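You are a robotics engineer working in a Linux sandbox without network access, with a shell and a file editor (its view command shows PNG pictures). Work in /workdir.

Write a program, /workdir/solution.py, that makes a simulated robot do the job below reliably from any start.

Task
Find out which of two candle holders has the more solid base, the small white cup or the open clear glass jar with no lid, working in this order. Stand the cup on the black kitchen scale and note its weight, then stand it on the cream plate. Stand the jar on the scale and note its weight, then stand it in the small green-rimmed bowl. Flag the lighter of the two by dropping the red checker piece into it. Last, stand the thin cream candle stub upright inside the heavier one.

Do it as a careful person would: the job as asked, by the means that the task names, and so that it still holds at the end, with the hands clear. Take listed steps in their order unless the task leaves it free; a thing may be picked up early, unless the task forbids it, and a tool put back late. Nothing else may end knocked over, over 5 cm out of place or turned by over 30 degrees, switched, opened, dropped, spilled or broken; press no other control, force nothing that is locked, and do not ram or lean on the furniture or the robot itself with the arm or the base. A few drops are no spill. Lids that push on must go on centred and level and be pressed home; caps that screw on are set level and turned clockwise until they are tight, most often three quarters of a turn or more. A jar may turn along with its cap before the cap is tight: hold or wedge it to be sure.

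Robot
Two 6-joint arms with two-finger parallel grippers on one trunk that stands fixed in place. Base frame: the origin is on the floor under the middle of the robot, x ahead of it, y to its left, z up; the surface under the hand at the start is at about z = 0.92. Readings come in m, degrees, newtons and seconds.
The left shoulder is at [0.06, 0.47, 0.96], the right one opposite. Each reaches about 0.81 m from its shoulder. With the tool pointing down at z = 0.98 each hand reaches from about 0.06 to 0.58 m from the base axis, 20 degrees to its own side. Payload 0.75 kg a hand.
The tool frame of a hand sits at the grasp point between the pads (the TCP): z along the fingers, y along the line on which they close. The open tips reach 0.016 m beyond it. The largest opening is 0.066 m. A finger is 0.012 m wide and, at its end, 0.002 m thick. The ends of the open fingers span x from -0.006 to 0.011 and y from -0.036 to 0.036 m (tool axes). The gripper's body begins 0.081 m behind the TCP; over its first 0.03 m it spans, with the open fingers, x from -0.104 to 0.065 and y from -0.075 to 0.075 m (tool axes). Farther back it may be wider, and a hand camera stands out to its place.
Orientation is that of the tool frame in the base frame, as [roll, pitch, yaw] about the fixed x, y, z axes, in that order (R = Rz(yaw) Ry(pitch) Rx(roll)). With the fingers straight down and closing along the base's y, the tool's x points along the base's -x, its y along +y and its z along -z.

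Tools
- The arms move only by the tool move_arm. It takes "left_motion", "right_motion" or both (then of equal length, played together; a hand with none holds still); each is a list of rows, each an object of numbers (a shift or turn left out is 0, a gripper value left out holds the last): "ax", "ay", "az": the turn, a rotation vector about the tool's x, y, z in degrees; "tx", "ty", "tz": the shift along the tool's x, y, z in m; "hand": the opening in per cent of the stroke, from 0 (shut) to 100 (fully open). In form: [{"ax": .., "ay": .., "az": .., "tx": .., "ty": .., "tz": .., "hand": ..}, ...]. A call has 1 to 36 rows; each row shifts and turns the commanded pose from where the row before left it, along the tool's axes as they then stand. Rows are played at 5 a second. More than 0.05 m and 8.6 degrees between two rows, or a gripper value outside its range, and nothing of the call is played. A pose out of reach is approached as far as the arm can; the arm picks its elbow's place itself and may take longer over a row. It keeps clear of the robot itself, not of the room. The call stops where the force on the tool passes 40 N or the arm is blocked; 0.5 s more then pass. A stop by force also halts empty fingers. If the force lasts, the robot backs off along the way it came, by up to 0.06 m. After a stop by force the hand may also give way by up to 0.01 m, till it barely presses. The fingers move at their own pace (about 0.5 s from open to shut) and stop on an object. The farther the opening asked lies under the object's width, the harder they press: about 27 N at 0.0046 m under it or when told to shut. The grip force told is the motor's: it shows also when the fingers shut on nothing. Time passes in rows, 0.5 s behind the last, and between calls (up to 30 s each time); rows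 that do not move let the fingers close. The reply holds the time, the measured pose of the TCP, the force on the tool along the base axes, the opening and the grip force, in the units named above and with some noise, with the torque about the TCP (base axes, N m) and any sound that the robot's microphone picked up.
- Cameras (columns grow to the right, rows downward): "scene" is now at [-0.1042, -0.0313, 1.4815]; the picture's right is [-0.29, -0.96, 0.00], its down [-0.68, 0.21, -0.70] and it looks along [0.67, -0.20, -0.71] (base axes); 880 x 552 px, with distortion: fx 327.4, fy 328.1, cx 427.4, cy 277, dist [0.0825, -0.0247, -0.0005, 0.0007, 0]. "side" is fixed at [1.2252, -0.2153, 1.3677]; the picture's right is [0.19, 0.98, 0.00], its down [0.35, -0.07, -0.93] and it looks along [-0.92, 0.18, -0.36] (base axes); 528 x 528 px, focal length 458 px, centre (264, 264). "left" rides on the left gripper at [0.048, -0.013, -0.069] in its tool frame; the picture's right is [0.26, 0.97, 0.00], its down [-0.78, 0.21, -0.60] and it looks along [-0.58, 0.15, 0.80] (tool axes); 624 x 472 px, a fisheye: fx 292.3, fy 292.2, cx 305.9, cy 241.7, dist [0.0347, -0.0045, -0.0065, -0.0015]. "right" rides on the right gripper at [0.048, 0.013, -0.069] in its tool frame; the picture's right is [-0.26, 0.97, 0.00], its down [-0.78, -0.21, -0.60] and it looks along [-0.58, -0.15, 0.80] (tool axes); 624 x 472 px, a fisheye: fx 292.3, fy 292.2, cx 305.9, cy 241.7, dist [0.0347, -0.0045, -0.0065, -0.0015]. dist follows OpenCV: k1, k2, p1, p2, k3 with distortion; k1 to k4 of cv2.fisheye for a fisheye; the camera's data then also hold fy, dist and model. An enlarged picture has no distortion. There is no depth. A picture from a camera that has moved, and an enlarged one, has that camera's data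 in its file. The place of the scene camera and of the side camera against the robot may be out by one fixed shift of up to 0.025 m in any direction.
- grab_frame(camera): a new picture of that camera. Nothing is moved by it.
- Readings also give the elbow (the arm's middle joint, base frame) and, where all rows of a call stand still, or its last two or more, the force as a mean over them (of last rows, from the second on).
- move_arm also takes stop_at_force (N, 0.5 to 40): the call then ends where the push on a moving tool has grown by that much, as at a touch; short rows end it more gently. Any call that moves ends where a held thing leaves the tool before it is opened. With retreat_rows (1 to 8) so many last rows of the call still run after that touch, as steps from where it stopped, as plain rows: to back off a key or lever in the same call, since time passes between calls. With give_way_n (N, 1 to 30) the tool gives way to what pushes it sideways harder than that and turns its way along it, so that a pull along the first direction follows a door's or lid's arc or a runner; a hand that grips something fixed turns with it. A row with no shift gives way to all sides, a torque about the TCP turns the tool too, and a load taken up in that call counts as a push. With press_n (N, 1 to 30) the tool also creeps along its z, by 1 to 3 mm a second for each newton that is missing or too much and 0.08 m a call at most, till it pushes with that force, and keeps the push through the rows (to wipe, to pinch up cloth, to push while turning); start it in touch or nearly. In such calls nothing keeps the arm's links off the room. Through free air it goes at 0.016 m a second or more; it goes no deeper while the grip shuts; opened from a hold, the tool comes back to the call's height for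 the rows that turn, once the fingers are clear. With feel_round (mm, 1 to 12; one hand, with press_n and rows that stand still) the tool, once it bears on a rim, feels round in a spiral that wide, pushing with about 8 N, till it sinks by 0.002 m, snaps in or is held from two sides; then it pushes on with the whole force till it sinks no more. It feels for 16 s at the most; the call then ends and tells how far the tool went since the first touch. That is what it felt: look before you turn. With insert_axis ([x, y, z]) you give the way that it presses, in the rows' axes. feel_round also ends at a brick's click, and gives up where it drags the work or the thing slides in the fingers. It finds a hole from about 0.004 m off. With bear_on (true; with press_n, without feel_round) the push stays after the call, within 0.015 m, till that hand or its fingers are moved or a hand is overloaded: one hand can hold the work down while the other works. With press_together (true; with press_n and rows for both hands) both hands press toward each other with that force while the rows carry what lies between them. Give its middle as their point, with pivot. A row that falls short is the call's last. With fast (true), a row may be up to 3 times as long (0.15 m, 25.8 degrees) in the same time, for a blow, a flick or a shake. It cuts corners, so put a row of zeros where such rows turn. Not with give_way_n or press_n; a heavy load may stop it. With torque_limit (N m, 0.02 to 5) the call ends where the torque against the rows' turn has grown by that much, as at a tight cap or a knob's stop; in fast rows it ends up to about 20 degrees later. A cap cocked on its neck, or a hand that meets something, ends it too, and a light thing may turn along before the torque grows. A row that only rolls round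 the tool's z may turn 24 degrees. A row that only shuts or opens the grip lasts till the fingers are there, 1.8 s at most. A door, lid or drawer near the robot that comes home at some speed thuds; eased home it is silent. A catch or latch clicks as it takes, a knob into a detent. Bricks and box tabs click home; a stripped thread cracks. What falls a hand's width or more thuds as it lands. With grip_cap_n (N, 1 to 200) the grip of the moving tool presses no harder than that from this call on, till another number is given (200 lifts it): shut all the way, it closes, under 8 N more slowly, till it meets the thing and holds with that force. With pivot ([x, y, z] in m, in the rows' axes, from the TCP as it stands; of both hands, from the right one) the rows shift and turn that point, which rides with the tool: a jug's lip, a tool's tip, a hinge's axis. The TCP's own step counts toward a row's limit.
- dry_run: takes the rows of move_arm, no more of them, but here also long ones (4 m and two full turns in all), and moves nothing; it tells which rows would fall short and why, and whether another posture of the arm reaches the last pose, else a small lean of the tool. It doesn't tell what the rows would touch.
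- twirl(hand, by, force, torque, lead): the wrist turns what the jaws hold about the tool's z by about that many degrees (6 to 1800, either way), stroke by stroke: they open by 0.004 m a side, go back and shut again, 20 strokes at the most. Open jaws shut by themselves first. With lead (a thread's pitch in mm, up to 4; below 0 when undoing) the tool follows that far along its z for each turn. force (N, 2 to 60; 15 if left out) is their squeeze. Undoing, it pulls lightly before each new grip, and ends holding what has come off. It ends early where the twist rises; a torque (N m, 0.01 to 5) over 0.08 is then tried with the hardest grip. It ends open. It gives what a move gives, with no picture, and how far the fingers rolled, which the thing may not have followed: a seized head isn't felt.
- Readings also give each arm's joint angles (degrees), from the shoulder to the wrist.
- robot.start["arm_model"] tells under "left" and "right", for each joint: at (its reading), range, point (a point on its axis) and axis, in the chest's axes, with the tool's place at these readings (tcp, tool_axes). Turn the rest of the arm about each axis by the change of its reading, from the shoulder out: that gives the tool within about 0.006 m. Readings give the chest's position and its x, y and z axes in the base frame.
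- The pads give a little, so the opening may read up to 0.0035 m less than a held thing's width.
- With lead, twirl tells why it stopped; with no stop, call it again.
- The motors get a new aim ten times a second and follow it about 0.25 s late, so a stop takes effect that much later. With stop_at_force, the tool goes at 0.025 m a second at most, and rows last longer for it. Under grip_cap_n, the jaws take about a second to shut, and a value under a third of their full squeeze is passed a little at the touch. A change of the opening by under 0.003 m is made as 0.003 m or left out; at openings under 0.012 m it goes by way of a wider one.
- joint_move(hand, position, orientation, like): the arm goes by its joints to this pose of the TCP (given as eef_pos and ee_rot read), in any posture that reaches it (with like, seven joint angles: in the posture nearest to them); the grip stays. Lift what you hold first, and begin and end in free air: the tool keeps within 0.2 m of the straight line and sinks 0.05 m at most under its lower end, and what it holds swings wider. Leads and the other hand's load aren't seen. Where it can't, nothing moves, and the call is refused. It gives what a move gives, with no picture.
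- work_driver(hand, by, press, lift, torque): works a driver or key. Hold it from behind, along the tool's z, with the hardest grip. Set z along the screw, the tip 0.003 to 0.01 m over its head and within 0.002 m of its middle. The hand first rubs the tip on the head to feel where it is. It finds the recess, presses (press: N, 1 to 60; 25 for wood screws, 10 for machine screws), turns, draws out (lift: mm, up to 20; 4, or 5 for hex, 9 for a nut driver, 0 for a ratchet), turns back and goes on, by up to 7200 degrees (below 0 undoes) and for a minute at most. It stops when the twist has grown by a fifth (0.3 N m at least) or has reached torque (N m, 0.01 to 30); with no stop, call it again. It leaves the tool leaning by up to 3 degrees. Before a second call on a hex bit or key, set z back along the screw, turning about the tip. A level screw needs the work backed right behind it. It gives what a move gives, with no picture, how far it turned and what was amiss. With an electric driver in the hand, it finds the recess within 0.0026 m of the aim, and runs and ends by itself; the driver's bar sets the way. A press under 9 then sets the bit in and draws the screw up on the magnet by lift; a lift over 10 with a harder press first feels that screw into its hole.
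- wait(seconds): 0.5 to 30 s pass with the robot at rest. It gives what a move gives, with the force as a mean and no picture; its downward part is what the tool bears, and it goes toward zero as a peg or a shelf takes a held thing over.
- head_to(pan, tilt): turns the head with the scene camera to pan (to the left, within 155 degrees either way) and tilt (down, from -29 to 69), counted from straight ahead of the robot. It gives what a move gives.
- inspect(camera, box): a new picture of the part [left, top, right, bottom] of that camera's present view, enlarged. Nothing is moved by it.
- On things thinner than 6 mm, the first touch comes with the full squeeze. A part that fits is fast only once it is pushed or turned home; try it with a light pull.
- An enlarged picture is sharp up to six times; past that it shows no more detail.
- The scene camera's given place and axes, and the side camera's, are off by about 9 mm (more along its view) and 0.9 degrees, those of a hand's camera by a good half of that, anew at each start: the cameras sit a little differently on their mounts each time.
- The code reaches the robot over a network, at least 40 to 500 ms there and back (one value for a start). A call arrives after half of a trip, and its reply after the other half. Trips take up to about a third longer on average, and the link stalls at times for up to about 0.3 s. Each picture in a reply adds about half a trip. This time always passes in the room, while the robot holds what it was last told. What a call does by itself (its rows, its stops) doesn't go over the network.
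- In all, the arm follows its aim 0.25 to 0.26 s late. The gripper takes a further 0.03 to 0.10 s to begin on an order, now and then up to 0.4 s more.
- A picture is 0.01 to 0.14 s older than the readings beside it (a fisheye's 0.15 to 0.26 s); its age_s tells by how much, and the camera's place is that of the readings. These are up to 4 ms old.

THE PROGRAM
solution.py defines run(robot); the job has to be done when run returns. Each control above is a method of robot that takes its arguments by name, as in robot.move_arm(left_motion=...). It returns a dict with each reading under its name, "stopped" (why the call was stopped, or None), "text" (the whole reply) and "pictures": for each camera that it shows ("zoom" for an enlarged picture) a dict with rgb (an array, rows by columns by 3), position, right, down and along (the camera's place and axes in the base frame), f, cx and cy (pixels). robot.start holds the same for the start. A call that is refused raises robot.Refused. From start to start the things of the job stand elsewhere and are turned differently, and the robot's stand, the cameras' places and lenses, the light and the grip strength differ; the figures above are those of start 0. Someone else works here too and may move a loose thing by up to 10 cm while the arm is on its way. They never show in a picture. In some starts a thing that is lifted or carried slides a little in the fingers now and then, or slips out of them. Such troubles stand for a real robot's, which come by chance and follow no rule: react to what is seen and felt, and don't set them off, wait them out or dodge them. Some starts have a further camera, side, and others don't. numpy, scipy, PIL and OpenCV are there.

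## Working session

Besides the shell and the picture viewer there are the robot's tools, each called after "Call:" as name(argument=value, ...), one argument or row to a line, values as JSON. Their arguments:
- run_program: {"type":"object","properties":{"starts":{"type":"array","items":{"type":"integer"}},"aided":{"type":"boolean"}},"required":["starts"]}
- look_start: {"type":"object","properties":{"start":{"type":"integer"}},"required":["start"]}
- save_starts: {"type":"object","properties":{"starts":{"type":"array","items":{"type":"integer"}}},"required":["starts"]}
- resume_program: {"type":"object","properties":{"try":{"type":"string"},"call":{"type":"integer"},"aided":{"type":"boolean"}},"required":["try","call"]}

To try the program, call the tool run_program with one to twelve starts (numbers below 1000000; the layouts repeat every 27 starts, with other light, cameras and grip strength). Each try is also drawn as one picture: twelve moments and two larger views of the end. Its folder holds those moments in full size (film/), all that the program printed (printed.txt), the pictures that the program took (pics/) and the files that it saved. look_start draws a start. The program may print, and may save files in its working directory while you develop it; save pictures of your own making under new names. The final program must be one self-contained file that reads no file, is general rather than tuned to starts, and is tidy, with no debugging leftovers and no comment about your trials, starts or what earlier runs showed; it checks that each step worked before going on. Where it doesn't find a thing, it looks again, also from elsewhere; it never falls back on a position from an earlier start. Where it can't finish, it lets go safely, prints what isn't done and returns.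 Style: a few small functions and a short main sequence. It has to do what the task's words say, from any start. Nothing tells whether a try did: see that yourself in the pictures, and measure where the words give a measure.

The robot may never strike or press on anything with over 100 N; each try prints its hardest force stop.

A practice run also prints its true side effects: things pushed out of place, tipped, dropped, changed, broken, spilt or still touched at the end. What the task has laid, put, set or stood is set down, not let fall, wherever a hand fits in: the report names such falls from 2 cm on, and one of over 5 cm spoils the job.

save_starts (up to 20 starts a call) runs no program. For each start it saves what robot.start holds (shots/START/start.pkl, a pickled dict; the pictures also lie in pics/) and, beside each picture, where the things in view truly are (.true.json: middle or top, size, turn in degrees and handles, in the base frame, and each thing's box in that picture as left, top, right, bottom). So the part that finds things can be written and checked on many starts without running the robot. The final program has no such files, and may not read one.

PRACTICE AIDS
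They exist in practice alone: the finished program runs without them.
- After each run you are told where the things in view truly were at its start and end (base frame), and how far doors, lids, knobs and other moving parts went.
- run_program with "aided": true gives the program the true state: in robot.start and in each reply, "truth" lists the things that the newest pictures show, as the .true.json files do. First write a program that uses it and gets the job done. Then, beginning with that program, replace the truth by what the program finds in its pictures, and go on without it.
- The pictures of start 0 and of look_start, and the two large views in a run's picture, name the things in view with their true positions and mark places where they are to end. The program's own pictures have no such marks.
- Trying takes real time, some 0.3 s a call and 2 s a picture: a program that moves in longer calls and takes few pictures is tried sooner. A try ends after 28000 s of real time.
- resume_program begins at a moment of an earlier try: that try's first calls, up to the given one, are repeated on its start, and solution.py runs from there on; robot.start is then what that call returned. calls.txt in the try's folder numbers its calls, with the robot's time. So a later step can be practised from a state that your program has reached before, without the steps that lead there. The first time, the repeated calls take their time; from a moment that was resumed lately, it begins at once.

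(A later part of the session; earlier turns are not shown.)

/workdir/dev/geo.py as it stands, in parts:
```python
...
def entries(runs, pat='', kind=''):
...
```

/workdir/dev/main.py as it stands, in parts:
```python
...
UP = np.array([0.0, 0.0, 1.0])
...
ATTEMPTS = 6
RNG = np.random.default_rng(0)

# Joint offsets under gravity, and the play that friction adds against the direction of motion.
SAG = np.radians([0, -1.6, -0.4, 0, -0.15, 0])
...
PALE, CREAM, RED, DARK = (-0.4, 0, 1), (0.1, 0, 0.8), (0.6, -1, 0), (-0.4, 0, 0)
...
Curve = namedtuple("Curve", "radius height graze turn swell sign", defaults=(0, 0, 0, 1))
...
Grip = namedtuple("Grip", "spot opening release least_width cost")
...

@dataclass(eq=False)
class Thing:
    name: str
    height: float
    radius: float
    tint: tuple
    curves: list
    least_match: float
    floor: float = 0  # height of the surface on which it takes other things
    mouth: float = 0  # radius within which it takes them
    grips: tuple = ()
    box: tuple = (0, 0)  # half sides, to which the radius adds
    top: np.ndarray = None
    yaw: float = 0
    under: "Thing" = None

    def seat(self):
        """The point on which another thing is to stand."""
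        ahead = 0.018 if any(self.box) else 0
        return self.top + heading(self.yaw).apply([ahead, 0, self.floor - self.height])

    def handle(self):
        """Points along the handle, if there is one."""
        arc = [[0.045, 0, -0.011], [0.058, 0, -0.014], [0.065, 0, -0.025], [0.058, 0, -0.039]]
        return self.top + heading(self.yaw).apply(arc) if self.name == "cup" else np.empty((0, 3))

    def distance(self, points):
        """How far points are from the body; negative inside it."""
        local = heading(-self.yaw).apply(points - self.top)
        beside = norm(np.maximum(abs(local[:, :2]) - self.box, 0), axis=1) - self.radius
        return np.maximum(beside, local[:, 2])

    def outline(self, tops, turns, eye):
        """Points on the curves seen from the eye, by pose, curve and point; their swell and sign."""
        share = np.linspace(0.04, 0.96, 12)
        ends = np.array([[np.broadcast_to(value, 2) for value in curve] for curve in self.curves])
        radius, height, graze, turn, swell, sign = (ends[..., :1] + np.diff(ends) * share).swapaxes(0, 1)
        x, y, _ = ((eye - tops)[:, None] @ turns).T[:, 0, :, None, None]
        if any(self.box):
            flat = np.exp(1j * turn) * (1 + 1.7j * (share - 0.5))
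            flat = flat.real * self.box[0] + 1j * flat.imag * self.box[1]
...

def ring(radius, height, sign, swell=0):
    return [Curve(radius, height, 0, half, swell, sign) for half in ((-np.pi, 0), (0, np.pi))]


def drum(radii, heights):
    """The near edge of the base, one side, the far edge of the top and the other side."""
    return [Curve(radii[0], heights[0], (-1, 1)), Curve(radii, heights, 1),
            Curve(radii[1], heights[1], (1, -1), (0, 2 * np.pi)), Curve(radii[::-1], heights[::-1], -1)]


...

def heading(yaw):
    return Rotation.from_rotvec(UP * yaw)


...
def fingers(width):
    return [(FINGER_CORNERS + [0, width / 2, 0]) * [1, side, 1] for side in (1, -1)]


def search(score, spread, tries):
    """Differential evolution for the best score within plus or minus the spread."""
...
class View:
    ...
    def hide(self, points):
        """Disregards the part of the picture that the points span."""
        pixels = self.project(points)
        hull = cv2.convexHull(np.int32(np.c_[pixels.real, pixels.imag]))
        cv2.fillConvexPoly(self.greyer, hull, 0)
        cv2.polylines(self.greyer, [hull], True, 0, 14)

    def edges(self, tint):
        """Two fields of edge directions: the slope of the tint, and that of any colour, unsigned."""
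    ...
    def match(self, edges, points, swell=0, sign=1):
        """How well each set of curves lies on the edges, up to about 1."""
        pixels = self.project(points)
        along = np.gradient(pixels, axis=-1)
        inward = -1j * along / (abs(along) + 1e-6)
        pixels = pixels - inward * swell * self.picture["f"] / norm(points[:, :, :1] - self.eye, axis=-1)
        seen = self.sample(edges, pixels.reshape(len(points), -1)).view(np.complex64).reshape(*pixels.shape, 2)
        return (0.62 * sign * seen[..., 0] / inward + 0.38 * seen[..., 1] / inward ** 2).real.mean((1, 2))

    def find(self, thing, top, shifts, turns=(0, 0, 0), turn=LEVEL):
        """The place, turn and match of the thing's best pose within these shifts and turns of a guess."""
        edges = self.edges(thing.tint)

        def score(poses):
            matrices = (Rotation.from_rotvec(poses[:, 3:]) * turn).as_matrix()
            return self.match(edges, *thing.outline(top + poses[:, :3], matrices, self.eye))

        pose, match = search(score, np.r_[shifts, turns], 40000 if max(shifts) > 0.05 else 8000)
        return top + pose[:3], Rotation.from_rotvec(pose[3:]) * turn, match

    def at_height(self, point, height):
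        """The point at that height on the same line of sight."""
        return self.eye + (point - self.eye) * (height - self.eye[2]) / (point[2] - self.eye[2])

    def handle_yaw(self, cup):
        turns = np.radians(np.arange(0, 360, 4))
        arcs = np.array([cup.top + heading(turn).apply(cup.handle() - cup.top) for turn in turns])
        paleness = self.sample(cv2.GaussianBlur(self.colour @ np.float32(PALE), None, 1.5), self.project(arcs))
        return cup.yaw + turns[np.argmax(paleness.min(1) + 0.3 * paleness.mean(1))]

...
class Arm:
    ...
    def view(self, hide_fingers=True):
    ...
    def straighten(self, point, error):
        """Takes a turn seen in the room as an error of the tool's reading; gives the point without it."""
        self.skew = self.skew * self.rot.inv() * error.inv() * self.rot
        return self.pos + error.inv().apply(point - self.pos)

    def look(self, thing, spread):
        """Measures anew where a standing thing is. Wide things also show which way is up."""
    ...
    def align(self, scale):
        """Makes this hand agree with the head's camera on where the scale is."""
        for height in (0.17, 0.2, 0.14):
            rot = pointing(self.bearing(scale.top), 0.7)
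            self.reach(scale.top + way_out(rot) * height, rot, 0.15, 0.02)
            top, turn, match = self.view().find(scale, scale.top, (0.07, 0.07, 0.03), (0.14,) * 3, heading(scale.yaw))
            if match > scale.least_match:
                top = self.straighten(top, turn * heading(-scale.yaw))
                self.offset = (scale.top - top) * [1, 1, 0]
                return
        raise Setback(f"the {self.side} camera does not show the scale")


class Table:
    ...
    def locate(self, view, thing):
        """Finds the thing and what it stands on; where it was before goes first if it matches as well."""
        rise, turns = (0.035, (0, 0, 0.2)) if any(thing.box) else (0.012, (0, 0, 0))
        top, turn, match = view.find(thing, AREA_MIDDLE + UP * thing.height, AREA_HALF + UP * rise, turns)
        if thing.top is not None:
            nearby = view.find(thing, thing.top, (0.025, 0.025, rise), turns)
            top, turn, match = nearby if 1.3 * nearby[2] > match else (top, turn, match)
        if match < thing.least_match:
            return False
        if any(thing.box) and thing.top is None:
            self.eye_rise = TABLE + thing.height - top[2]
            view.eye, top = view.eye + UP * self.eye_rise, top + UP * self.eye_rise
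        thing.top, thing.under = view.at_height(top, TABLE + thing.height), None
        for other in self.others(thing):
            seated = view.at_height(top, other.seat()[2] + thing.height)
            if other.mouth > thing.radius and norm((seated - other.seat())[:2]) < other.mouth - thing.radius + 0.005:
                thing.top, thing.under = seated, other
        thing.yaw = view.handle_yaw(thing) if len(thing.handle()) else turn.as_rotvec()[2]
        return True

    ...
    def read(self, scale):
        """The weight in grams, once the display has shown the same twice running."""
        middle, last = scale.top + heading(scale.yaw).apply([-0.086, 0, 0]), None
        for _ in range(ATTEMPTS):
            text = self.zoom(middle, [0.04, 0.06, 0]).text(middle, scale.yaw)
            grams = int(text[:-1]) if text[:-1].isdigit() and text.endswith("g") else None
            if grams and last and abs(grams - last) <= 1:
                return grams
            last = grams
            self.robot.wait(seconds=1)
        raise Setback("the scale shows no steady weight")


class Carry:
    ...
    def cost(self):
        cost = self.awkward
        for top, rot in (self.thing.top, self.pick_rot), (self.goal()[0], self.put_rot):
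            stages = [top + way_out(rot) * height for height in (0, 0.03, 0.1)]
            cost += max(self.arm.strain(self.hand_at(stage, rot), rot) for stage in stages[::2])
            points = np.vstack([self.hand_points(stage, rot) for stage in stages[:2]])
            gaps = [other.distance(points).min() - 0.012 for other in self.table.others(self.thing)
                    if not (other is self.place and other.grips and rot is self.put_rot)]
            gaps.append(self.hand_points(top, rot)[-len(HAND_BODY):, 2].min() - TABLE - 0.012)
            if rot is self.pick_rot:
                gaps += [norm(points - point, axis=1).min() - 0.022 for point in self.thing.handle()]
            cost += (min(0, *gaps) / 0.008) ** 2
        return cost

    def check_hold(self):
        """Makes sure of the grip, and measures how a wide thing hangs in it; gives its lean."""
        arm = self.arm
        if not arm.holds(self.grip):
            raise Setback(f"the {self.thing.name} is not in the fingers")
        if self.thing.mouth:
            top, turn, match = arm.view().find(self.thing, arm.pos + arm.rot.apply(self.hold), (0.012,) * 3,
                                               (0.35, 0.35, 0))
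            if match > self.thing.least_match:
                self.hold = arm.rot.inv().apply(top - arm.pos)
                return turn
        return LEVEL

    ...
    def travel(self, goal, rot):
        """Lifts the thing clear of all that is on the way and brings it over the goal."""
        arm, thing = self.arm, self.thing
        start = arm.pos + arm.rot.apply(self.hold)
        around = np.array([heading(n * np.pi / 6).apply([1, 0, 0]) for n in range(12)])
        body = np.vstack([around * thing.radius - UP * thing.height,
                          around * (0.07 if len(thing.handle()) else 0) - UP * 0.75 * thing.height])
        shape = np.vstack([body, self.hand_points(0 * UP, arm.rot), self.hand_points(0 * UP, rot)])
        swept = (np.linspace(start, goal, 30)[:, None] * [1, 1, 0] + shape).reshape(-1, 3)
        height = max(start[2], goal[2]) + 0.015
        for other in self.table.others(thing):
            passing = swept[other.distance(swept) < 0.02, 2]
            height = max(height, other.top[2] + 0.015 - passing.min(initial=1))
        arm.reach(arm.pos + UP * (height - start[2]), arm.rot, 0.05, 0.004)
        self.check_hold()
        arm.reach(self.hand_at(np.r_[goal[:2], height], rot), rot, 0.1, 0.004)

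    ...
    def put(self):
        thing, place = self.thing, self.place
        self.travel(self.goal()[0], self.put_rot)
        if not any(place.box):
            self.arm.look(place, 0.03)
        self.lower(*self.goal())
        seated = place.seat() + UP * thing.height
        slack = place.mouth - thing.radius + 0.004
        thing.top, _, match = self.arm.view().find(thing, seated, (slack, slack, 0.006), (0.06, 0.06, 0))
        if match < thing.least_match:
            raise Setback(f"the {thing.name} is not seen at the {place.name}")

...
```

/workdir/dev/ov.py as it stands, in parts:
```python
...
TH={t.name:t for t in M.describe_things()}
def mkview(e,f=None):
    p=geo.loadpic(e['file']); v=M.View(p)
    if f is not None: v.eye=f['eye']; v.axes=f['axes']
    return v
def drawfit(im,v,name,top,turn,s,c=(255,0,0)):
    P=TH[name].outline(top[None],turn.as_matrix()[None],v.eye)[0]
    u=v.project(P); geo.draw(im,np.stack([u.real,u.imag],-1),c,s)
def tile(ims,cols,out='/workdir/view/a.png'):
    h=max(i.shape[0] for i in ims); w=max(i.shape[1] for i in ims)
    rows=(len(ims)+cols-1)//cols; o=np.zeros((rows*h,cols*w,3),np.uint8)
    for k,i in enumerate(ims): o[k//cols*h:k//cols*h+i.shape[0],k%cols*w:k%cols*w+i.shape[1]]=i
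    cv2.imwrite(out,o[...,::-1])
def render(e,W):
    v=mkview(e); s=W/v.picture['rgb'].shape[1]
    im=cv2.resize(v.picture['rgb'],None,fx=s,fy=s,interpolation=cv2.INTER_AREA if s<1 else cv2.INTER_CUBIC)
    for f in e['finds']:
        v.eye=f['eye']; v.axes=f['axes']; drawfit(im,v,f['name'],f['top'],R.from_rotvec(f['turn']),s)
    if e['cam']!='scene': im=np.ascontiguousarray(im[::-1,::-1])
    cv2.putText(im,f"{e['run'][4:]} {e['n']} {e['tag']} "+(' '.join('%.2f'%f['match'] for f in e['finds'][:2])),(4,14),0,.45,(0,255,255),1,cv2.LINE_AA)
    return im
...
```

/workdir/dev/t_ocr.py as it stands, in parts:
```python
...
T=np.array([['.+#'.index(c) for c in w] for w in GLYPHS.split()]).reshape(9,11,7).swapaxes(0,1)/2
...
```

View /workdir/view/a.png

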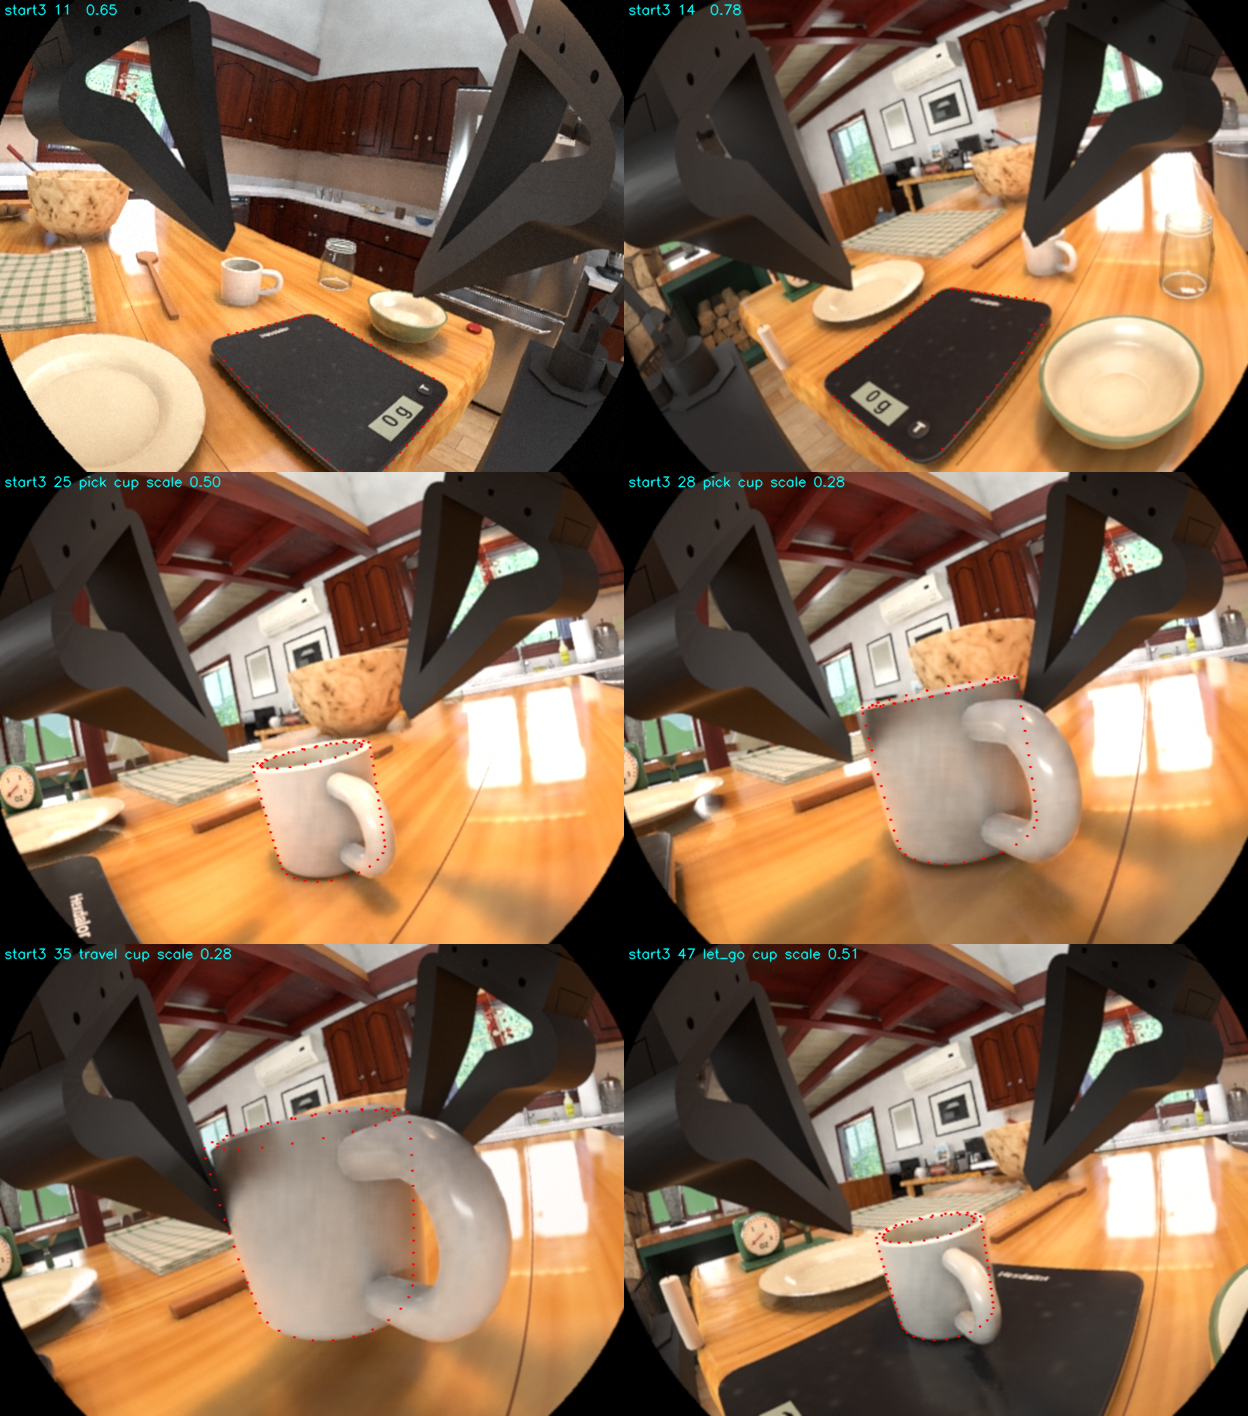

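```bash
cd /workdir; export OMP_NUM_THREADS=1; cat > dev/t_scale.py <<'E'
import sys; sys.path.insert(0,'/workdir/dev')
from ov import *
ims=[]
for e in geo.entries('016_start3'):
    if e['n'] in (11,14):
        v=mkview(e,e['finds'][0]); im=v.picture['rgb'][::-1,::-1][270:472,190:470]
        ims.append(cv2.resize((255*(im/255.)**0.6).astype(np.uint8),None,fx=4,fy=4,interpolation=cv2.INTER_CUBIC))
tile(ims,1)
E
python dev/t_scale.py
```

```text
(no output)
```

View /workdir/view/a.png

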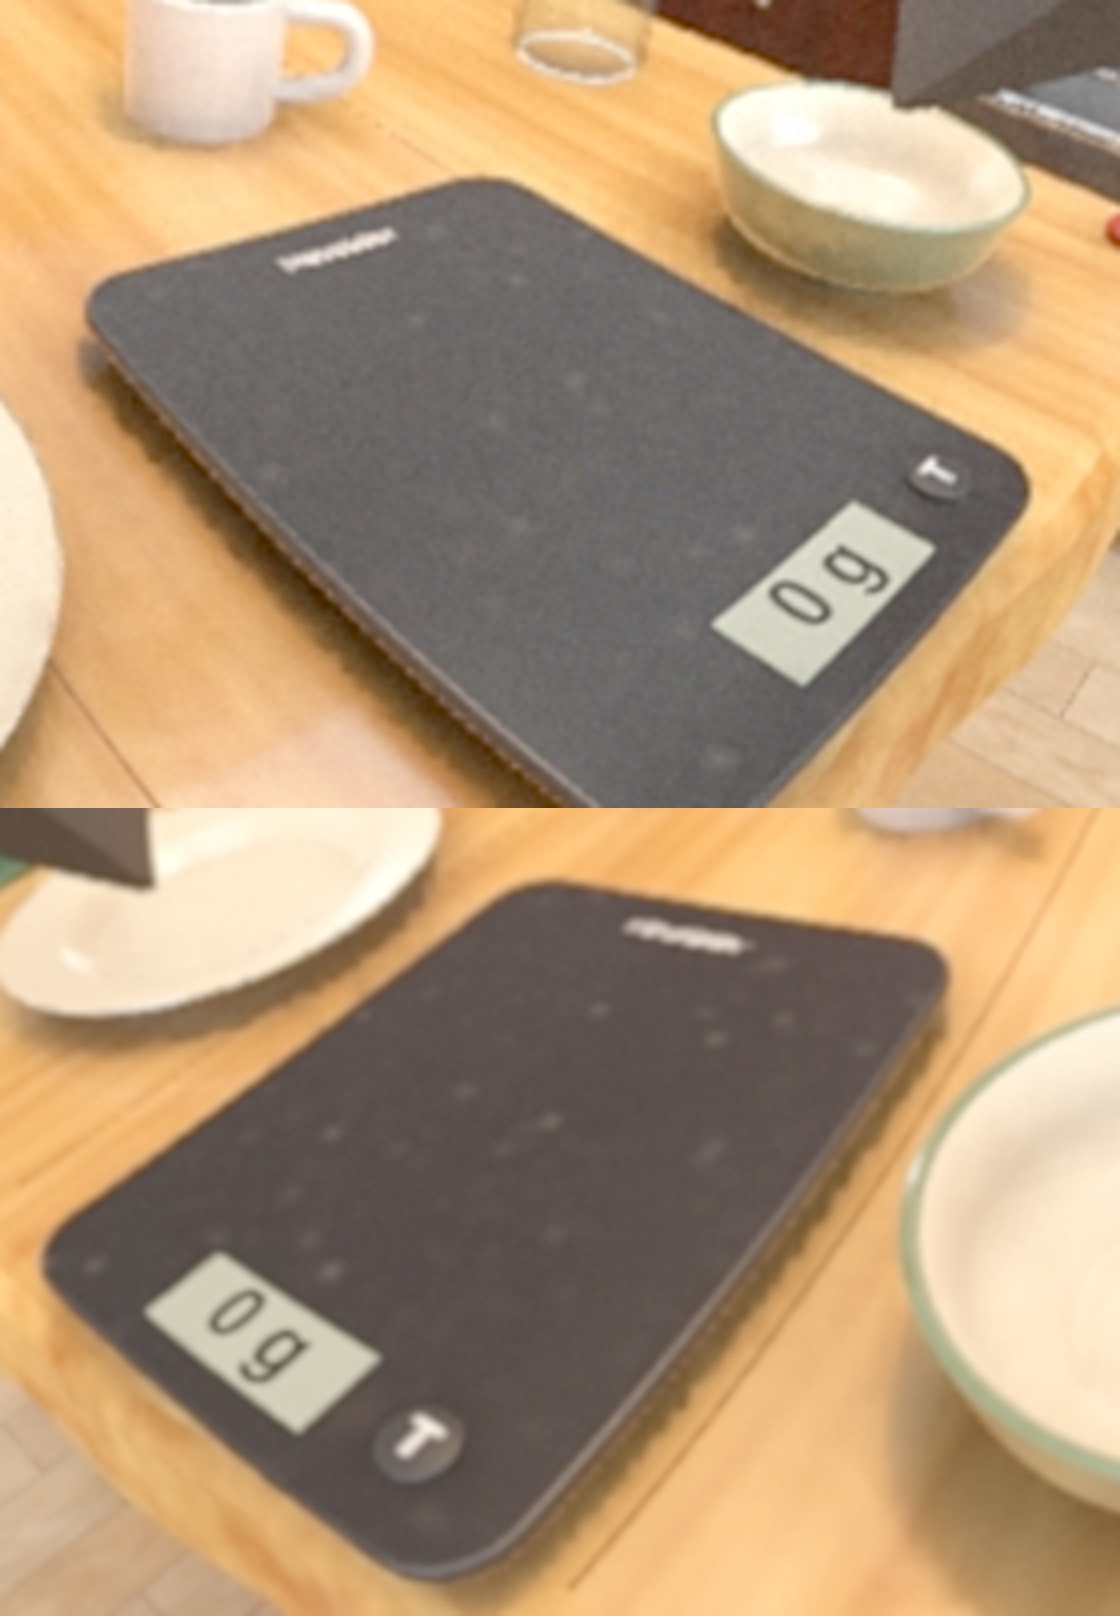

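```bash
cd /workdir; export OMP_NUM_THREADS=1; cat > dev/t_scale.py <<'E'
import sys; sys.path.insert(0,'/workdir/dev')
from ov import *
es=[e for e in geo.entries('016_start3') if e['n'] in (9,11,14)]
print({k:v for k,v in es[0]['truth'].items() if 'kitchen' in k})
def rect(cx,hx,hy,z,fr=0.85):
    s=np.linspace(-fr,fr,12); f=np.array([np.exp(1j*n*np.pi/2)*(1+1j*s) for n in range(4)])
    return np.stack([cx[:,None,None]+f.real*hx[:,None,None],f.imag*hy[:,None,None],z+0*f.real*hx[:,None,None]],-1)
for e in es:
    f=[f for f in e['finds'] if f['name']=='scale'][0]; v=mkview(e,f); E=v.edges(M.DARK)
    for near in (0,-0.003,-0.005):
      for hx,hy in ((0.11,0.085),(0.109,0.084),(0.11,0.08)):
        def score(p):
            o=np.ones(len(p)); d=v.eye-f['top']; z=np.array([near if d[0]*np.cos(n*np.pi/2)+d[1]*np.sin(n*np.pi/2)>0.1 else 0 for n in range(4)])[:,None]
            L=np.concatenate([rect(0*o,hx*o,hy*o,z),rect(-0.086+p[:,6],0.014+p[:,7],0.028+p[:,8],0)],1)
            P=L@R.from_rotvec(p[:,3:6]).as_matrix().transpose(0,2,1)[:,None]+(f['guess']*0+f['top']+p[:,:3])[:,None,None]
            return v.match(E,P,0,np.array([1]*4+[-1]*4)[:,None])
        best=max((M.search(score,np.r_[.025,.025,.025,(.15,.15,.15) if e['n']>9 else (0,0,.03),.004,.004,.006],20000) for _ in range(3)),key=lambda a:a[1])
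        p,m=best
        print(e['n'],near,hx,hy,np.round((f['top']+p[:3])*1000,1),np.round(np.degrees(p[3:6]),1),np.round((p[6:]+[-.086,.014,.028])*1000,1),round(m,3))
E
python dev/t_scale.py
```

```text
{'kitchen scale pan': {'name': 'kitchen scale pan', 'top': [0.388, -0.02, 0.938], 'size': [0.146, 0.14], 'yaw': -90.0}, 'kitchen scale tare button': {'name': 'kitchen scale tare button', 'centre': [0.284, -0.075, 0.939], 'handles': [[0.284, -0.075, 0.941]], 'moves': 'slides', 'axis': [0.0, 0.0, -1.0], 'now': -0.0, 'shut_open': [0.0, 0.002]}, 'kitchen scale': {'name': 'kitchen scale', 'centre': [0.37, -0.02, 0.929], 'size': [0.17, 0.22, 0.018], 'yaw': -90.0, 'tilt': 0, 'foot_top_z': [0.92, 0.938]}}
9 0 0.11 0.085 [384.9 -11.7 922.7] [0.  0.  0.5] [-88.7  12.5  30.6] 0.752
9 0 0.109 0.084 [367.6 -11.2 937.7] [0.  0.  0.5] [-82.1  12.2  29.8] 0.754
9 0 0.11 0.08 [355.4 -10.9 955. ] [0.  0.  0.6] [-82.   11.9  28.9] 0.695
9 -0.003 0.11 0.085 [376.1 -11.5 929.2] [0.  0.  0.5] [-84.5  12.4  30.2] 0.774
9 -0.003 0.109 0.084 [371.4 -11.4 934.7] [0.  0.  0.5] [-83.7  12.3  30. ] 0.779
9 -0.003 0.11 0.08 [355.3 -11.1 955. ] [0.  0.  0.4] [-82.   11.8  28.9] 0.687
9 -0.005 0.11 0.085 [378.7 -11.6 927.1] [0.  0.  0.4] [-85.6  12.4  30.4] 0.785
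9 -0.005 0.109 0.084 [373.1 -11.5 933.4] [0.  0.  0.5] [-84.4  12.3  30. ] 0.788
9 -0.005 0.11 0.08 [356.2 -11.1 955. ] [0.  0.  0.4] [-82.8  11.8  28.8] 0.68
11 0 0.11 0.085 [364.3 -15.1 918.9] [ 2.4  2.1 -0.1] [-85.   12.5  31.4] 0.725
11 0 0.109 0.084 [363.1 -13.1 920.9] [ 2.3  2.1 -0.2] [-84.2  12.4  31. ] 0.725
11 0 0.11 0.08 [363.3  -9.6 923.4] [ 0.6  3.6 -1.1] [-85.7  12.2  29.4] 0.719
11 -0.003 0.11 0.085 [365.4 -18.3 916.7] [ 2.6  1.5 -0.1] [-85.3  12.6  32.1] 0.721
11 -0.003 0.109 0.084 [364.1 -16.2 918.7] [ 2.5  1.5 -0.1] [-84.5  12.5  31.7] 0.722
11 -0.003 0.11 0.08 [364.2 -12.6 921.2] [ 0.6  3.  -1. ] [-85.8  12.3  29.9] 0.724
11 -0.005 0.11 0.085 [365.8 -20.2 915.3] [ 2.7  1.1 -0. ] [-85.3  12.7  32.4] 0.714
11 -0.005 0.109 0.084 [364.6 -18.1 917.4] [ 2.6  1.1 -0.1] [-84.6  12.5  32. ] 0.715
11 -0.005 0.11 0.08 [364.8 -14.3 920. ] [ 0.8  2.8 -1. ] [-86.1  12.4  30.2] 0.724
14 0 0.11 0.085 [381.2 -11.  936.4] [-2.8 -5.5  1.5] [-85.3  12.6  31.6] 0.792
14 0 0.109 0.084 [379.7 -13.1 938.2] [-2.6 -5.4  1.6] [-84.5  12.5  31.2] 0.792
14 0 0.11 0.08 [379.4 -16.7 940.8] [-0.9 -4.   2.4] [-85.7  12.4  29.5] 0.783
14 -0.003 0.11 0.085 [382.3  -8.2 934.5] [-3.  -6.   1.5] [-85.5  12.8  32.2] 0.788
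14 -0.003 0.109 0.084 [380.7 -10.3 936.5] [-3.  -5.9  1.6] [-84.7  12.6  31.9] 0.789
14 -0.003 0.11 0.08 [380.6 -13.8 938.9] [-1.  -4.5  2.5] [-86.   12.5  30. ] 0.791
14 -0.005 0.11 0.085 [382.9  -6.4 933.4] [-3.1 -6.3  1.5] [-85.7  12.8  32.6] 0.78
14 -0.005 0.109 0.084 [381.5  -8.5 935.2] [-2.9 -6.3  1.5] [-84.9  12.7  32.2] 0.781
14 -0.005 0.11 0.08 [381.3 -12.3 937.9] [-1.1 -4.7  2.4] [-86.4  12.5  30.3] 0.793
```

```bash
cd /workdir; export OMP_NUM_THREADS=1; cat > dev/t_scale.py <<'E'
import sys; sys.path.insert(0,'/workdir/dev')
from ov import *
es=[e for e in geo.entries('016_start3') if e['n'] in (9,11,14)]
def rect(cx,hx,hy,z,fr=0.85):
    s=np.linspace(-fr,fr,12); f=np.array([np.exp(1j*n*np.pi/2)*(1+1j*s) for n in range(4)])
    return np.stack([cx+f.real*hx,f.imag*hy,z+0*f.real],-1)
for e in es:
    f=[f for f in e['finds'] if f['name']=='scale'][0]; v=mkview(e,f); E=v.edges(M.DARK)
    for hx,hy in ((0.11,0.085),(0.109,0.084)):
      for dx,dy in ((.0125,.03),(.0126,.0303)):
        d=v.eye-f['top']; keep=[n for n in range(4) if d[0]*np.cos(n*np.pi/2)+d[1]*np.sin(n*np.pi/2)<0.15]
        L=np.concatenate([rect(0,hx,hy,0)[keep],rect(-0.086,dx,dy,0)])
        def score(p):
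            P=L@R.from_rotvec(p[:,3:6]).as_matrix().transpose(0,2,1)[:,None]+(f['top']+p[:,:3])[:,None,None]
            return v.match(E,P,0,np.array([1]*len(keep)+[-1]*4)[:,None])
        for _ in range(2):
          p,m=M.search(score,np.r_[.03,.03,.03,(.15,.15,.15) if e['n']>9 else (0,0,.03)],20000)
          print(e['n'],keep,hx,hy,dx,dy,np.round((f['top']+p[:3])*1000,1),np.round(np.degrees(p[3:6]),1),round(m,3))
for side,sk in (('left',(-.8,-1.7,.5)),('right',(-3.7,1.5,3.4))):
    e=[e for e in es if e['cam']==side][0]; r=R.from_euler('xyz',e['read'][side+'_ee_rot'],degrees=True)
    print(side,-r.apply(sk))
E
python dev/t_scale.py
```

```text
9 [0, 1, 3] 0.11 0.085 0.0125 0.03 [379.3 -11.6 926.7] [0.  0.  0.3] 0.794
9 [0, 1, 3] 0.11 0.085 0.0125 0.03 [379.2 -11.6 926.9] [0.  0.  0.3] 0.794
9 [0, 1, 3] 0.11 0.085 0.0126 0.0303 [379.6 -11.6 926.4] [0.  0.  0.4] 0.805
9 [0, 1, 3] 0.11 0.085 0.0126 0.0303 [379.5 -11.6 926.6] [0.  0.  0.4] 0.805
9 [0, 1, 3] 0.109 0.084 0.0125 0.03 [375.6 -11.5 932.1] [0.  0.  0.4] 0.802
9 [0, 1, 3] 0.109 0.084 0.0125 0.03 [375.6 -11.5 932. ] [0.  0.  0.4] 0.802
9 [0, 1, 3] 0.109 0.084 0.0126 0.0303 [376.3 -11.6 931.1] [0.  0.  0.5] 0.799
9 [0, 1, 3] 0.109 0.084 0.0126 0.0303 [376.4 -11.6 931. ] [0.  0.  0.5] 0.799
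11 [0, 2, 3] 0.11 0.085 0.0125 0.03 [364.  -10.4 921.9] [ 2.   3.3 -0.4] 0.77
11 [0, 2, 3] 0.11 0.085 0.0125 0.03 [364.  -10.5 921.8] [ 2.   3.3 -0.4] 0.77
11 [0, 2, 3] 0.11 0.085 0.0126 0.0303 [364.2 -11.1 921.4] [ 2.   3.1 -0.3] 0.773
11 [0, 2, 3] 0.11 0.085 0.0126 0.0303 [364.2 -11.2 921.3] [ 2.   3.2 -0.4] 0.773
11 [0, 2, 3] 0.109 0.084 0.0125 0.03 [363.7  -9.7 922.8] [ 1.9  3.2 -0.4] 0.753
11 [0, 2, 3] 0.109 0.084 0.0125 0.03 [363.7  -9.6 922.8] [ 1.8  3.2 -0.3] 0.753
11 [0, 2, 3] 0.109 0.084 0.0126 0.0303 [364.1 -11.  921.8] [ 1.8  2.9 -0.2] 0.752
11 [0, 2, 3] 0.109 0.084 0.0126 0.0303 [364.1 -11.  921.8] [ 1.8  2.9 -0.2] 0.753
14 [0, 1] 0.11 0.085 0.0125 0.03 [380.3 -15.6 939.5] [-2.3 -4.2  2. ] 0.799
14 [0, 1] 0.11 0.085 0.0125 0.03 [380.4 -15.3 939.2] [-2.2 -4.3  2. ] 0.799
14 [0, 1] 0.11 0.085 0.0126 0.0303 [380.6 -14.6 938.8] [-2.4 -4.4  2. ] 0.807
14 [0, 1] 0.11 0.085 0.0126 0.0303 [380.6 -14.6 938.8] [-2.4 -4.4  2. ] 0.807
14 [0, 1] 0.109 0.084 0.0125 0.03 [380.2 -15.7 940. ] [-2.2 -4.5  2. ] 0.809
14 [0, 1] 0.109 0.084 0.0125 0.03 [380.1 -15.9 940.2] [-2.3 -4.4  2. ] 0.809
14 [0, 1] 0.109 0.084 0.0126 0.0303 [380.6 -14.8 939.2] [-2.2 -4.7  1.8] 0.816
14 [0, 1] 0.109 0.084 0.0126 0.0303 [380.6 -14.9 939.3] [-2.2 -4.7  1.8] 0.816
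left [ 0.90101286  1.71740484 -0.13673494]
right [-1.63888273 -4.97641297  0.22221009]
```

```bash
cd /workdir; export OMP_NUM_THREADS=1; cp dev/main.py dev/main_v1.py; python - <<'E'
import re
s=open('dev/main.py').read()
a=s.index('@dataclass(eq=False)'); b=s.index('def ring(')
s=s[:a]+'''@dataclass(eq=False)
class Thing:
    """A round thing."""

    name: str
    height: float
    radius: float
    tint: tuple
    least_match: float
    curves: list = ()
    floor: float = 0  # height of the surface on which it takes other things
    mouth: float = 0  # radius within which it takes them
    grips: list = ()
    handle: list = ()  # points along it, from the top
    clear: bool = False
    top: np.ndarray = None
    yaw: float = 0
    under: "Thing" = None

    def spot(self, points):
        return self.top + np.reshape(points, (-1, 3)) @ heading(self.yaw).as_matrix().T

    def seat(self):
        """The point on which another thing is to stand."""
        return self.top + UP * (self.floor - self.height)

    def distance(self, points, core=(0, 0)):
        """How far points are from the body; negative inside it."""
        local = heading(-self.yaw).apply(points - self.top)
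        beside = norm(np.maximum(abs(local[:, :2]) - core, 0), axis=1) - self.radius
        return np.maximum(beside, local[:, 2])

    def outline(self, x, y, z):
        """Points by view, curve and point, seen from these places; their swell and sign.

        A curve that is out of sight shrinks to a point.
        """
        ends = np.array([[np.broadcast_to(value, 2) for value in curve] for curve in self.curves])
        radius, height, graze, turn, swell, sign = (ends[..., :1] + np.diff(ends) * SHARES).swapaxes(0, 1)
        silhouette = np.arccos(np.minimum(radius / np.hypot(x, y), 0.6))
        angle = np.arctan2(y, x) + graze * silhouette + turn * (self.clear | (z > 0.002))
        return radius * np.exp(1j * np.float32(angle)), height - self.height, swell, sign


class Scale(Thing):
    """A flat slab with a display near its front edge."""

    HALF, PAN, DISPLAY, DISPLAY_HALF = (0.11, 0.085), 0.018, -0.086, (0.0126, 0.0303)

    def seat(self):
        return self.spot([self.PAN, 0, 0])[0]

    def distance(self, points, core=HALF):
        return super().distance(points, core)

    def outline(self, x, y, z):
        """The display, and those edges of the slab that do not show its side and shadow."""
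        normals = 1j ** np.arange(4)[:, None]
        square = normals * (1 + 1.7j * (SHARES - 0.5))
        slab, display = (square.real * a + 1j * square.imag * b for a, b in (self.HALF, self.DISPLAY_HALF))
        sharp = x * normals.real + y * normals.imag < 0.15
        edges = np.concatenate(np.broadcast_arrays(slab * sharp, display + self.DISPLAY), axis=1)
        return edges, 0, 0, np.repeat([[1], [-1]], 4, axis=0)


'''+s[b:]
a=s.index('    return [\n        Thing("scale"'); b=s.index('def heading(')
s=s[:a]+'''    handle = [[0.045, 0, -0.011], [0.058, 0, -0.014], [0.065, 0, -0.025], [0.058, 0, -0.039]]
    return [
        Scale("scale", 0.018, 0.002, DARK, 0.3, floor=0.018, mouth=0.07),
        Thing("plate", 0.024, 0.1, PALE, 0.25, ring(0.099, 0.022, 1), floor=0.005, mouth=0.06),
        Thing("bowl", 0.045, 0.061, CREAM, 0.24, ring(0.057, 0.045, 1) + ring(0.061, 0.044, 0),
              floor=0.007, mouth=0.055),
        Thing("jar", 0.089, 0.034, PALE, 0.19, beads, floor=0.004, mouth=0.0245,
              grips=[Grip((0, 0, -0.012), 100, 100, 0.048, 0)], clear=True),
        Thing("cup", 0.058, 0.0312, PALE, 0.27, drum((0.0297, 0.0312), (0, 0.058)) + ring(0.0272, 0.058, -1),
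              floor=0.009, mouth=0.0272, grips=astride + by_wall, handle=handle),
        Thing("checker", 0.009, 0.015, RED, 0.22, drum((0.0146, 0.0146), (0.001, 0.0075))[::2],
              grips=[Grip((0, 0, -0.0035), 75, 53, 0.023, 0)]),
        Thing("candle", 0.063, 0.0093, PALE, 0.27,
              drum((0.009, 0.009), (0, 0.0625)) + [Curve(0.0088, 0.063, (-1, 1), sign=0)] + wick,
              grips=[Grip((0, 0, -0.014), 70, 46, 0.013, 0)]),
    ]


'''+s[b:]
def rep(x,y):
    global s
    assert s.count(x)==1,(x,s.count(x)); s=s.replace(x,y)
rep('''RNG = np.random.default_rng(0)
''','''RNG = np.random.default_rng(0)
SHARES = np.linspace(0.04, 0.96, 12)
''')
rep('''        return (0.62 * sign * seen[..., 0] / inward + 0.38 * seen[..., 1] / inward ** 2).real.mean((1, 2))''',
'''        return ((0.62 * sign * seen[..., 0] + 0.38 * seen[..., 1] * inward.conj()) * inward.conj()).real.mean((1, 2))''')
a=s.index('    def find(self, thing'); b=s.index('    def at_height')
s=s[:a]+'''    def find(self, thing, top, shifts, turns=(0, 0, 0), yaw=0):
        """The place, extra turn and match of the thing's best pose within shifts and turns of a guess.

        Both are counted along axes that are turned by the yaw.
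        """
        edges, axes = self.edges(thing.tint), heading(yaw)

        def score(poses):
            tops = top + axes.apply(poses[:, :3])[:, None, None]
            matrices = (axes * Rotation.from_rotvec(poses[:, 3:])).as_matrix()[:, None]
            flat, rise, swell, sign = thing.outline(*np.moveaxis((self.eye - tops) @ matrices, -1, 0))
            points = np.stack(np.broadcast_arrays(flat.real, flat.imag, rise), -1)
            return self.match(edges, tops + points @ matrices.swapaxes(2, 3), swell, sign)

        pose, match = search(score, np.r_[shifts, turns], 40000 if max(shifts) > 0.05 else 8000)
        return top + axes.apply(pose[:3]), Rotation.from_rotvec(axes.apply(pose[3:])), match

'''+s[b:]
rep('''        arcs = np.array([cup.top + heading(turn).apply(cup.handle() - cup.top) for turn in turns])''',
'''        arcs = np.array([cup.top + heading(turn).apply(cup.handle) for turn in turns])''')
rep('return cup.yaw + turns[','return turns[')
rep('''(0.07, 0.07, 0.03), (0.14,) * 3, heading(scale.yaw))''','''(0.07, 0.07, 0.03), (0.14,) * 3, scale.yaw)''')
rep('''                top = self.straighten(top, turn * heading(-scale.yaw))
                self.offset = (scale.top - top) * [1, 1, 0]''','''                self.offset = (scale.top - self.straighten(top, turn)) * [1, 1, 0]''')
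rep('(0.035, (0, 0, 0.2)) if any(thing.box)','(0.035, (0, 0, 0.2)) if isinstance(thing, Scale)')
rep('if any(thing.box) and thing.top is None','if isinstance(thing, Scale) and thing.top is None')
rep('view.handle_yaw(thing) if len(thing.handle()) else','view.handle_yaw(thing) if thing.handle else')
rep('scale.top + heading(scale.yaw).apply([-0.086, 0, 0]), None','scale.spot([scale.DISPLAY, 0, 0])[0], None')
rep('for point in self.thing.handle()]','for point in self.thing.spot(self.thing.handle)]')
rep('(0.07 if len(thing.handle()) else 0)','(0.07 if thing.handle else 0)')
rep('if not any(place.box):','if not isinstance(place, Scale):')
rep('''            top, turn, match = arm.view().find(self.thing, arm.pos + arm.rot.apply(self.hold), (0.012,) * 3,
                                               (0.35, 0.35, 0))''','''            x, y, _ = arm.rot.apply([0, 1, 0])
            top, turn, match = arm.view().find(self.thing, arm.pos + arm.rot.apply(self.hold), (0.012, 0.004, 0.012),
                                               (0.1, 0.35, 0), np.arctan2(-x, y))''')
open('dev/main.py','w').write(s)
s=open('dev/ov.py').read()
rep("    P=TH[name].outline(top[None],turn.as_matrix()[None],v.eye)[0]\n","    flat,rise,_,_=TH[name].outline(*turn.inv().apply(v.eye-top)[:,None,None,None]); P=np.stack(np.broadcast_arrays(flat.real,flat.imag,rise),-1)@turn.as_matrix().T+top\n")
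s=s.replace("def drawfit",'''def handview(e,f):
    v=mkview(e,f); side=e['cam']
    A=np.array([[.26*(1 if side=='left' else -1),.97,0]]) # unused
    p=v.picture; ax0=np.array([p[k] for k in ('right','down','along')]); T=R.from_matrix(v.axes.T@ax0)
    rot=T*R.from_euler('xyz',e['read'][side+'_ee_rot'],degrees=True)
    if 'pos' in f: pos=f['pos']
    else:
        import re
        t=[l for l in open(f"/workdir/runs/{e['run']}/debug.txt") if l.startswith('align '+side)][0]
        pos=np.array(e['read'][side+'_eef_pos'])+np.array(re.search(r'offset \\[(.*?)\\]',t)[1].split(),float)/1000*(e['tag']!='')
    for fi in M.fingers(e['read'][side+'_grip_width']): v.hide(pos+rot.apply(fi))
    v.pos,v.rot=pos,rot
    return v
def drawfit''')
open('dev/ov.py','w').write(s)
E
cat > dev/t_refit.py <<'E'
import sys; sys.path.insert(0,'/workdir/dev')
from ov import *
ims=[]
for e in geo.entries('016_start3'):
    if e['n'] in (11,14,25,28,35,37,61,67):
        f=e['finds'][0]; v=handview(e,f); x,y,_=v.rot.apply([0,1,0])
        if f['name']=='scale': a=((.07,.07,.03),(.14,)*3,0)
        elif e['tag'].startswith('pick'): a=((.012,)*3,(.07,.07,0))
        else: a=((.012,.004,.012),(.1,.35,0),np.arctan2(-x,y))
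        g=f['guess'] if e['n']!=37 else np.array([.4035,-.003,1.010])
        for _ in range(3):
            top,turn,m=v.find(TH[f['name']],g,*a); print(e['n'],np.round((top-g)*1000,1),np.round(turn.as_rotvec(degrees=True),1),round(m,2))
        f.update(top=top,turn=turn.as_rotvec(),match=m); ims.append(render(e,420))
tile(ims,3)
E
python dev/t_refit.py
```

```text
11 [-14.1   0.1 -16.8] [ 2.   3.  -0.3] 0.69
11 [-14.1   0.  -16.9] [ 2.   3.  -0.3] 0.69
11 [-14.1   0.1 -16.8] [ 2.   3.  -0.3] 0.69
14 [ 1.9 -3.9  1.3] [-2.4 -4.4  1.8] 0.72
14 [ 1.9 -3.8  1.3] [-2.4 -4.4  1.8] 0.72
14 [ 1.9 -3.8  1.3] [-2.4 -4.4  1.8] 0.72
25 [ 1.5 -0.9 -0.9] [-1.  1.  0.] 0.5
25 [ 1.4 -1.  -0.8] [-1.   0.9  0. ] 0.5
25 [ 1.5 -1.  -0.8] [-1.  1.  0.] 0.5
28 [ 4.1  4.2 -2. ] [ 2.5 -2.1  0. ] 0.26
28 [ 4.1  4.2 -1.9] [ 2.5 -2.1  0. ] 0.26
28 [ 4.   4.1 -1.8] [ 2.2 -1.9  0. ] 0.26
35 [-7.1 -6.9  0.2] [12.3 -9.9  0. ] 0.28
35 [-7.1 -6.9  0.2] [12.3 -9.8  0. ] 0.28
35 [-7.1 -6.9  0.2] [12.3 -9.8  0. ] 0.28
37 [-6.3 -7.2  0.3] [ 12.3 -10.5   0. ] 0.24
37 [-5.6 -8.2  0.7] [12.7 -9.4  0. ] 0.24
37 [-6.3 -7.3  0.3] [ 12.3 -10.6   0. ] 0.24
61 [ 1.4 -4.3 -0.2] [ 1.2 -1.   0. ] 0.43
61 [ 1.4 -4.3 -0.2] [ 1.1 -1.   0. ] 0.43
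61 [ 1.4 -4.3 -0.2] [ 1.1 -1.   0. ] 0.43
67 [-1.  -0.8 -0.4] [0.7 0.9 0. ] 0.39
67 [-1.1 -0.8 -0.4] [0.7 0.9 0. ] 0.39
67 [-1.1 -0.8 -0.4] [0.7 0.9 0. ] 0.39
```

```bash
cd /workdir; export OMP_NUM_THREADS=1; cat > dev/t_refit.py <<'E'
import sys; sys.path.insert(0,'/workdir/dev')
from ov import *
ims=[]
for e in geo.entries('016_start3'):
    if e['n'] in (28,35):
        f=e['finds'][0]; v=handview(e,f); x,y,_=v.rot.apply([0,1,0])
        g=f['guess']
        top,turn,m=v.find(TH[f['name']],g,(.012,.012,.012),(.001,.001,0)); print(e['n'],np.round((top-g)*1000,1),np.round(turn.as_rotvec(degrees=True),1),round(m,2),v.eye-top)
        f.update(top=top,turn=turn.as_rotvec(),match=m); ims.append(render(e,624))
        E=v.edges(M.PALE); t=np.clip(v.colour@np.float32(M.PALE)*300+60,0,255)
        ims.append(np.ascontiguousarray(np.dstack([t,t,np.clip(np.hypot(E[...,0],E[...,1])*250,0,255)]).astype(np.uint8)[::-1,::-1]))
tile(ims,2)
E
python dev/t_refit.py
```

```text
28 [12.  11.8 -9.1] [ 0. -0.  0.] 0.21 [-0.09188312 -0.0933072   0.00477187]
35 [  9.9  10.7 -10.8] [ 0.  -0.1  0. ] 0.2 [-0.08090403 -0.07947849 -0.00222441]
```

View /workdir/view/a.png

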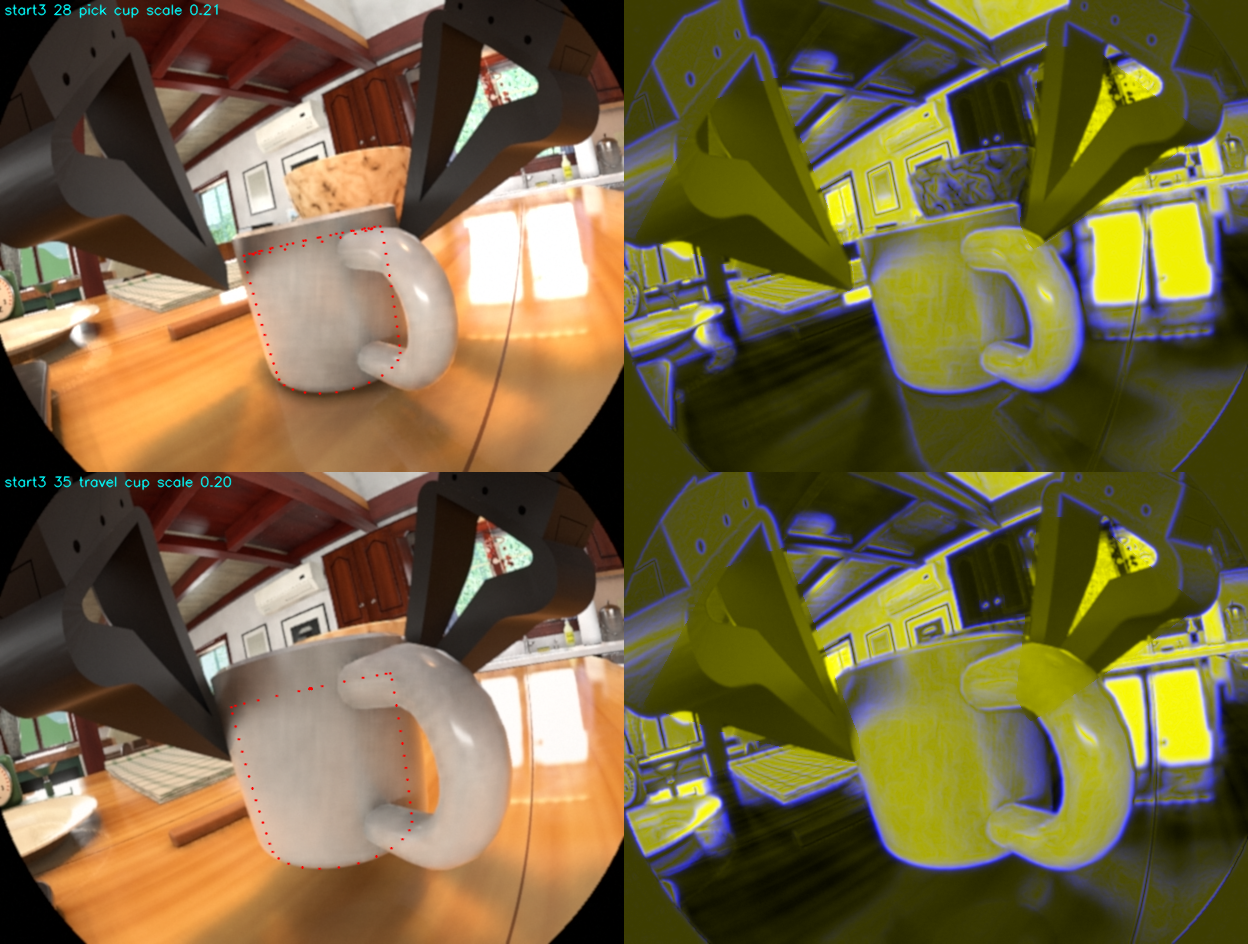

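```bash
cd /workdir; cat > dev/ed.py <<'E'
class Ed:
    def __init__(s,f='/workdir/dev/main.py'): s.f=f; s.s=open(f).read()
    def rep(s,x,y):
        assert s.s.count(x)==1,(x,s.s.count(x)); s.s=s.s.replace(x,y)
    def span(s,a,b,y):
        assert s.s.count(a)==1,(a,s.s.count(a)); i=s.s.index(a); j=s.s.index(b,i+1) if b else len(s.s); s.s=s.s[:i]+y+s.s[j:]
    def save(s):
        compile(s.s,s.f,'exec'); open(s.f,'w').write(s.s)
E
python - <<'E'
import sys; sys.path.insert(0,'dev')
from ed import Ed
e=Ed()
e.rep('''    def holds(self, grip):''','''    def overlooks(self, top):
        """Whether the camera is high enough to see the top of a thing."""
        return (self.pos + self.rot.apply(CAMERA + self.camera_shift) - top)[2] > 0.015

    def holds(self, grip):''')
e.rep('NIP = np.array([0.0026, 0, 0.0135])','NIP, CAMERA = np.array([0.0026, 0, 0.0135]), np.array([0.048, 0, -0.069])')
e.rep('''            arm.look(thing, 0.012)
''','''            if arm.overlooks(thing.top):
                arm.look(thing, 0.012)
''')
e.rep('if self.thing.mouth:\n            x, y','if self.thing.mouth and arm.overlooks(arm.pos + arm.rot.apply(self.hold)):\n            x, y')
e.save()
E
cat dev/main.py dev/rec2.py > solution.py
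```

```text
(no output)
```

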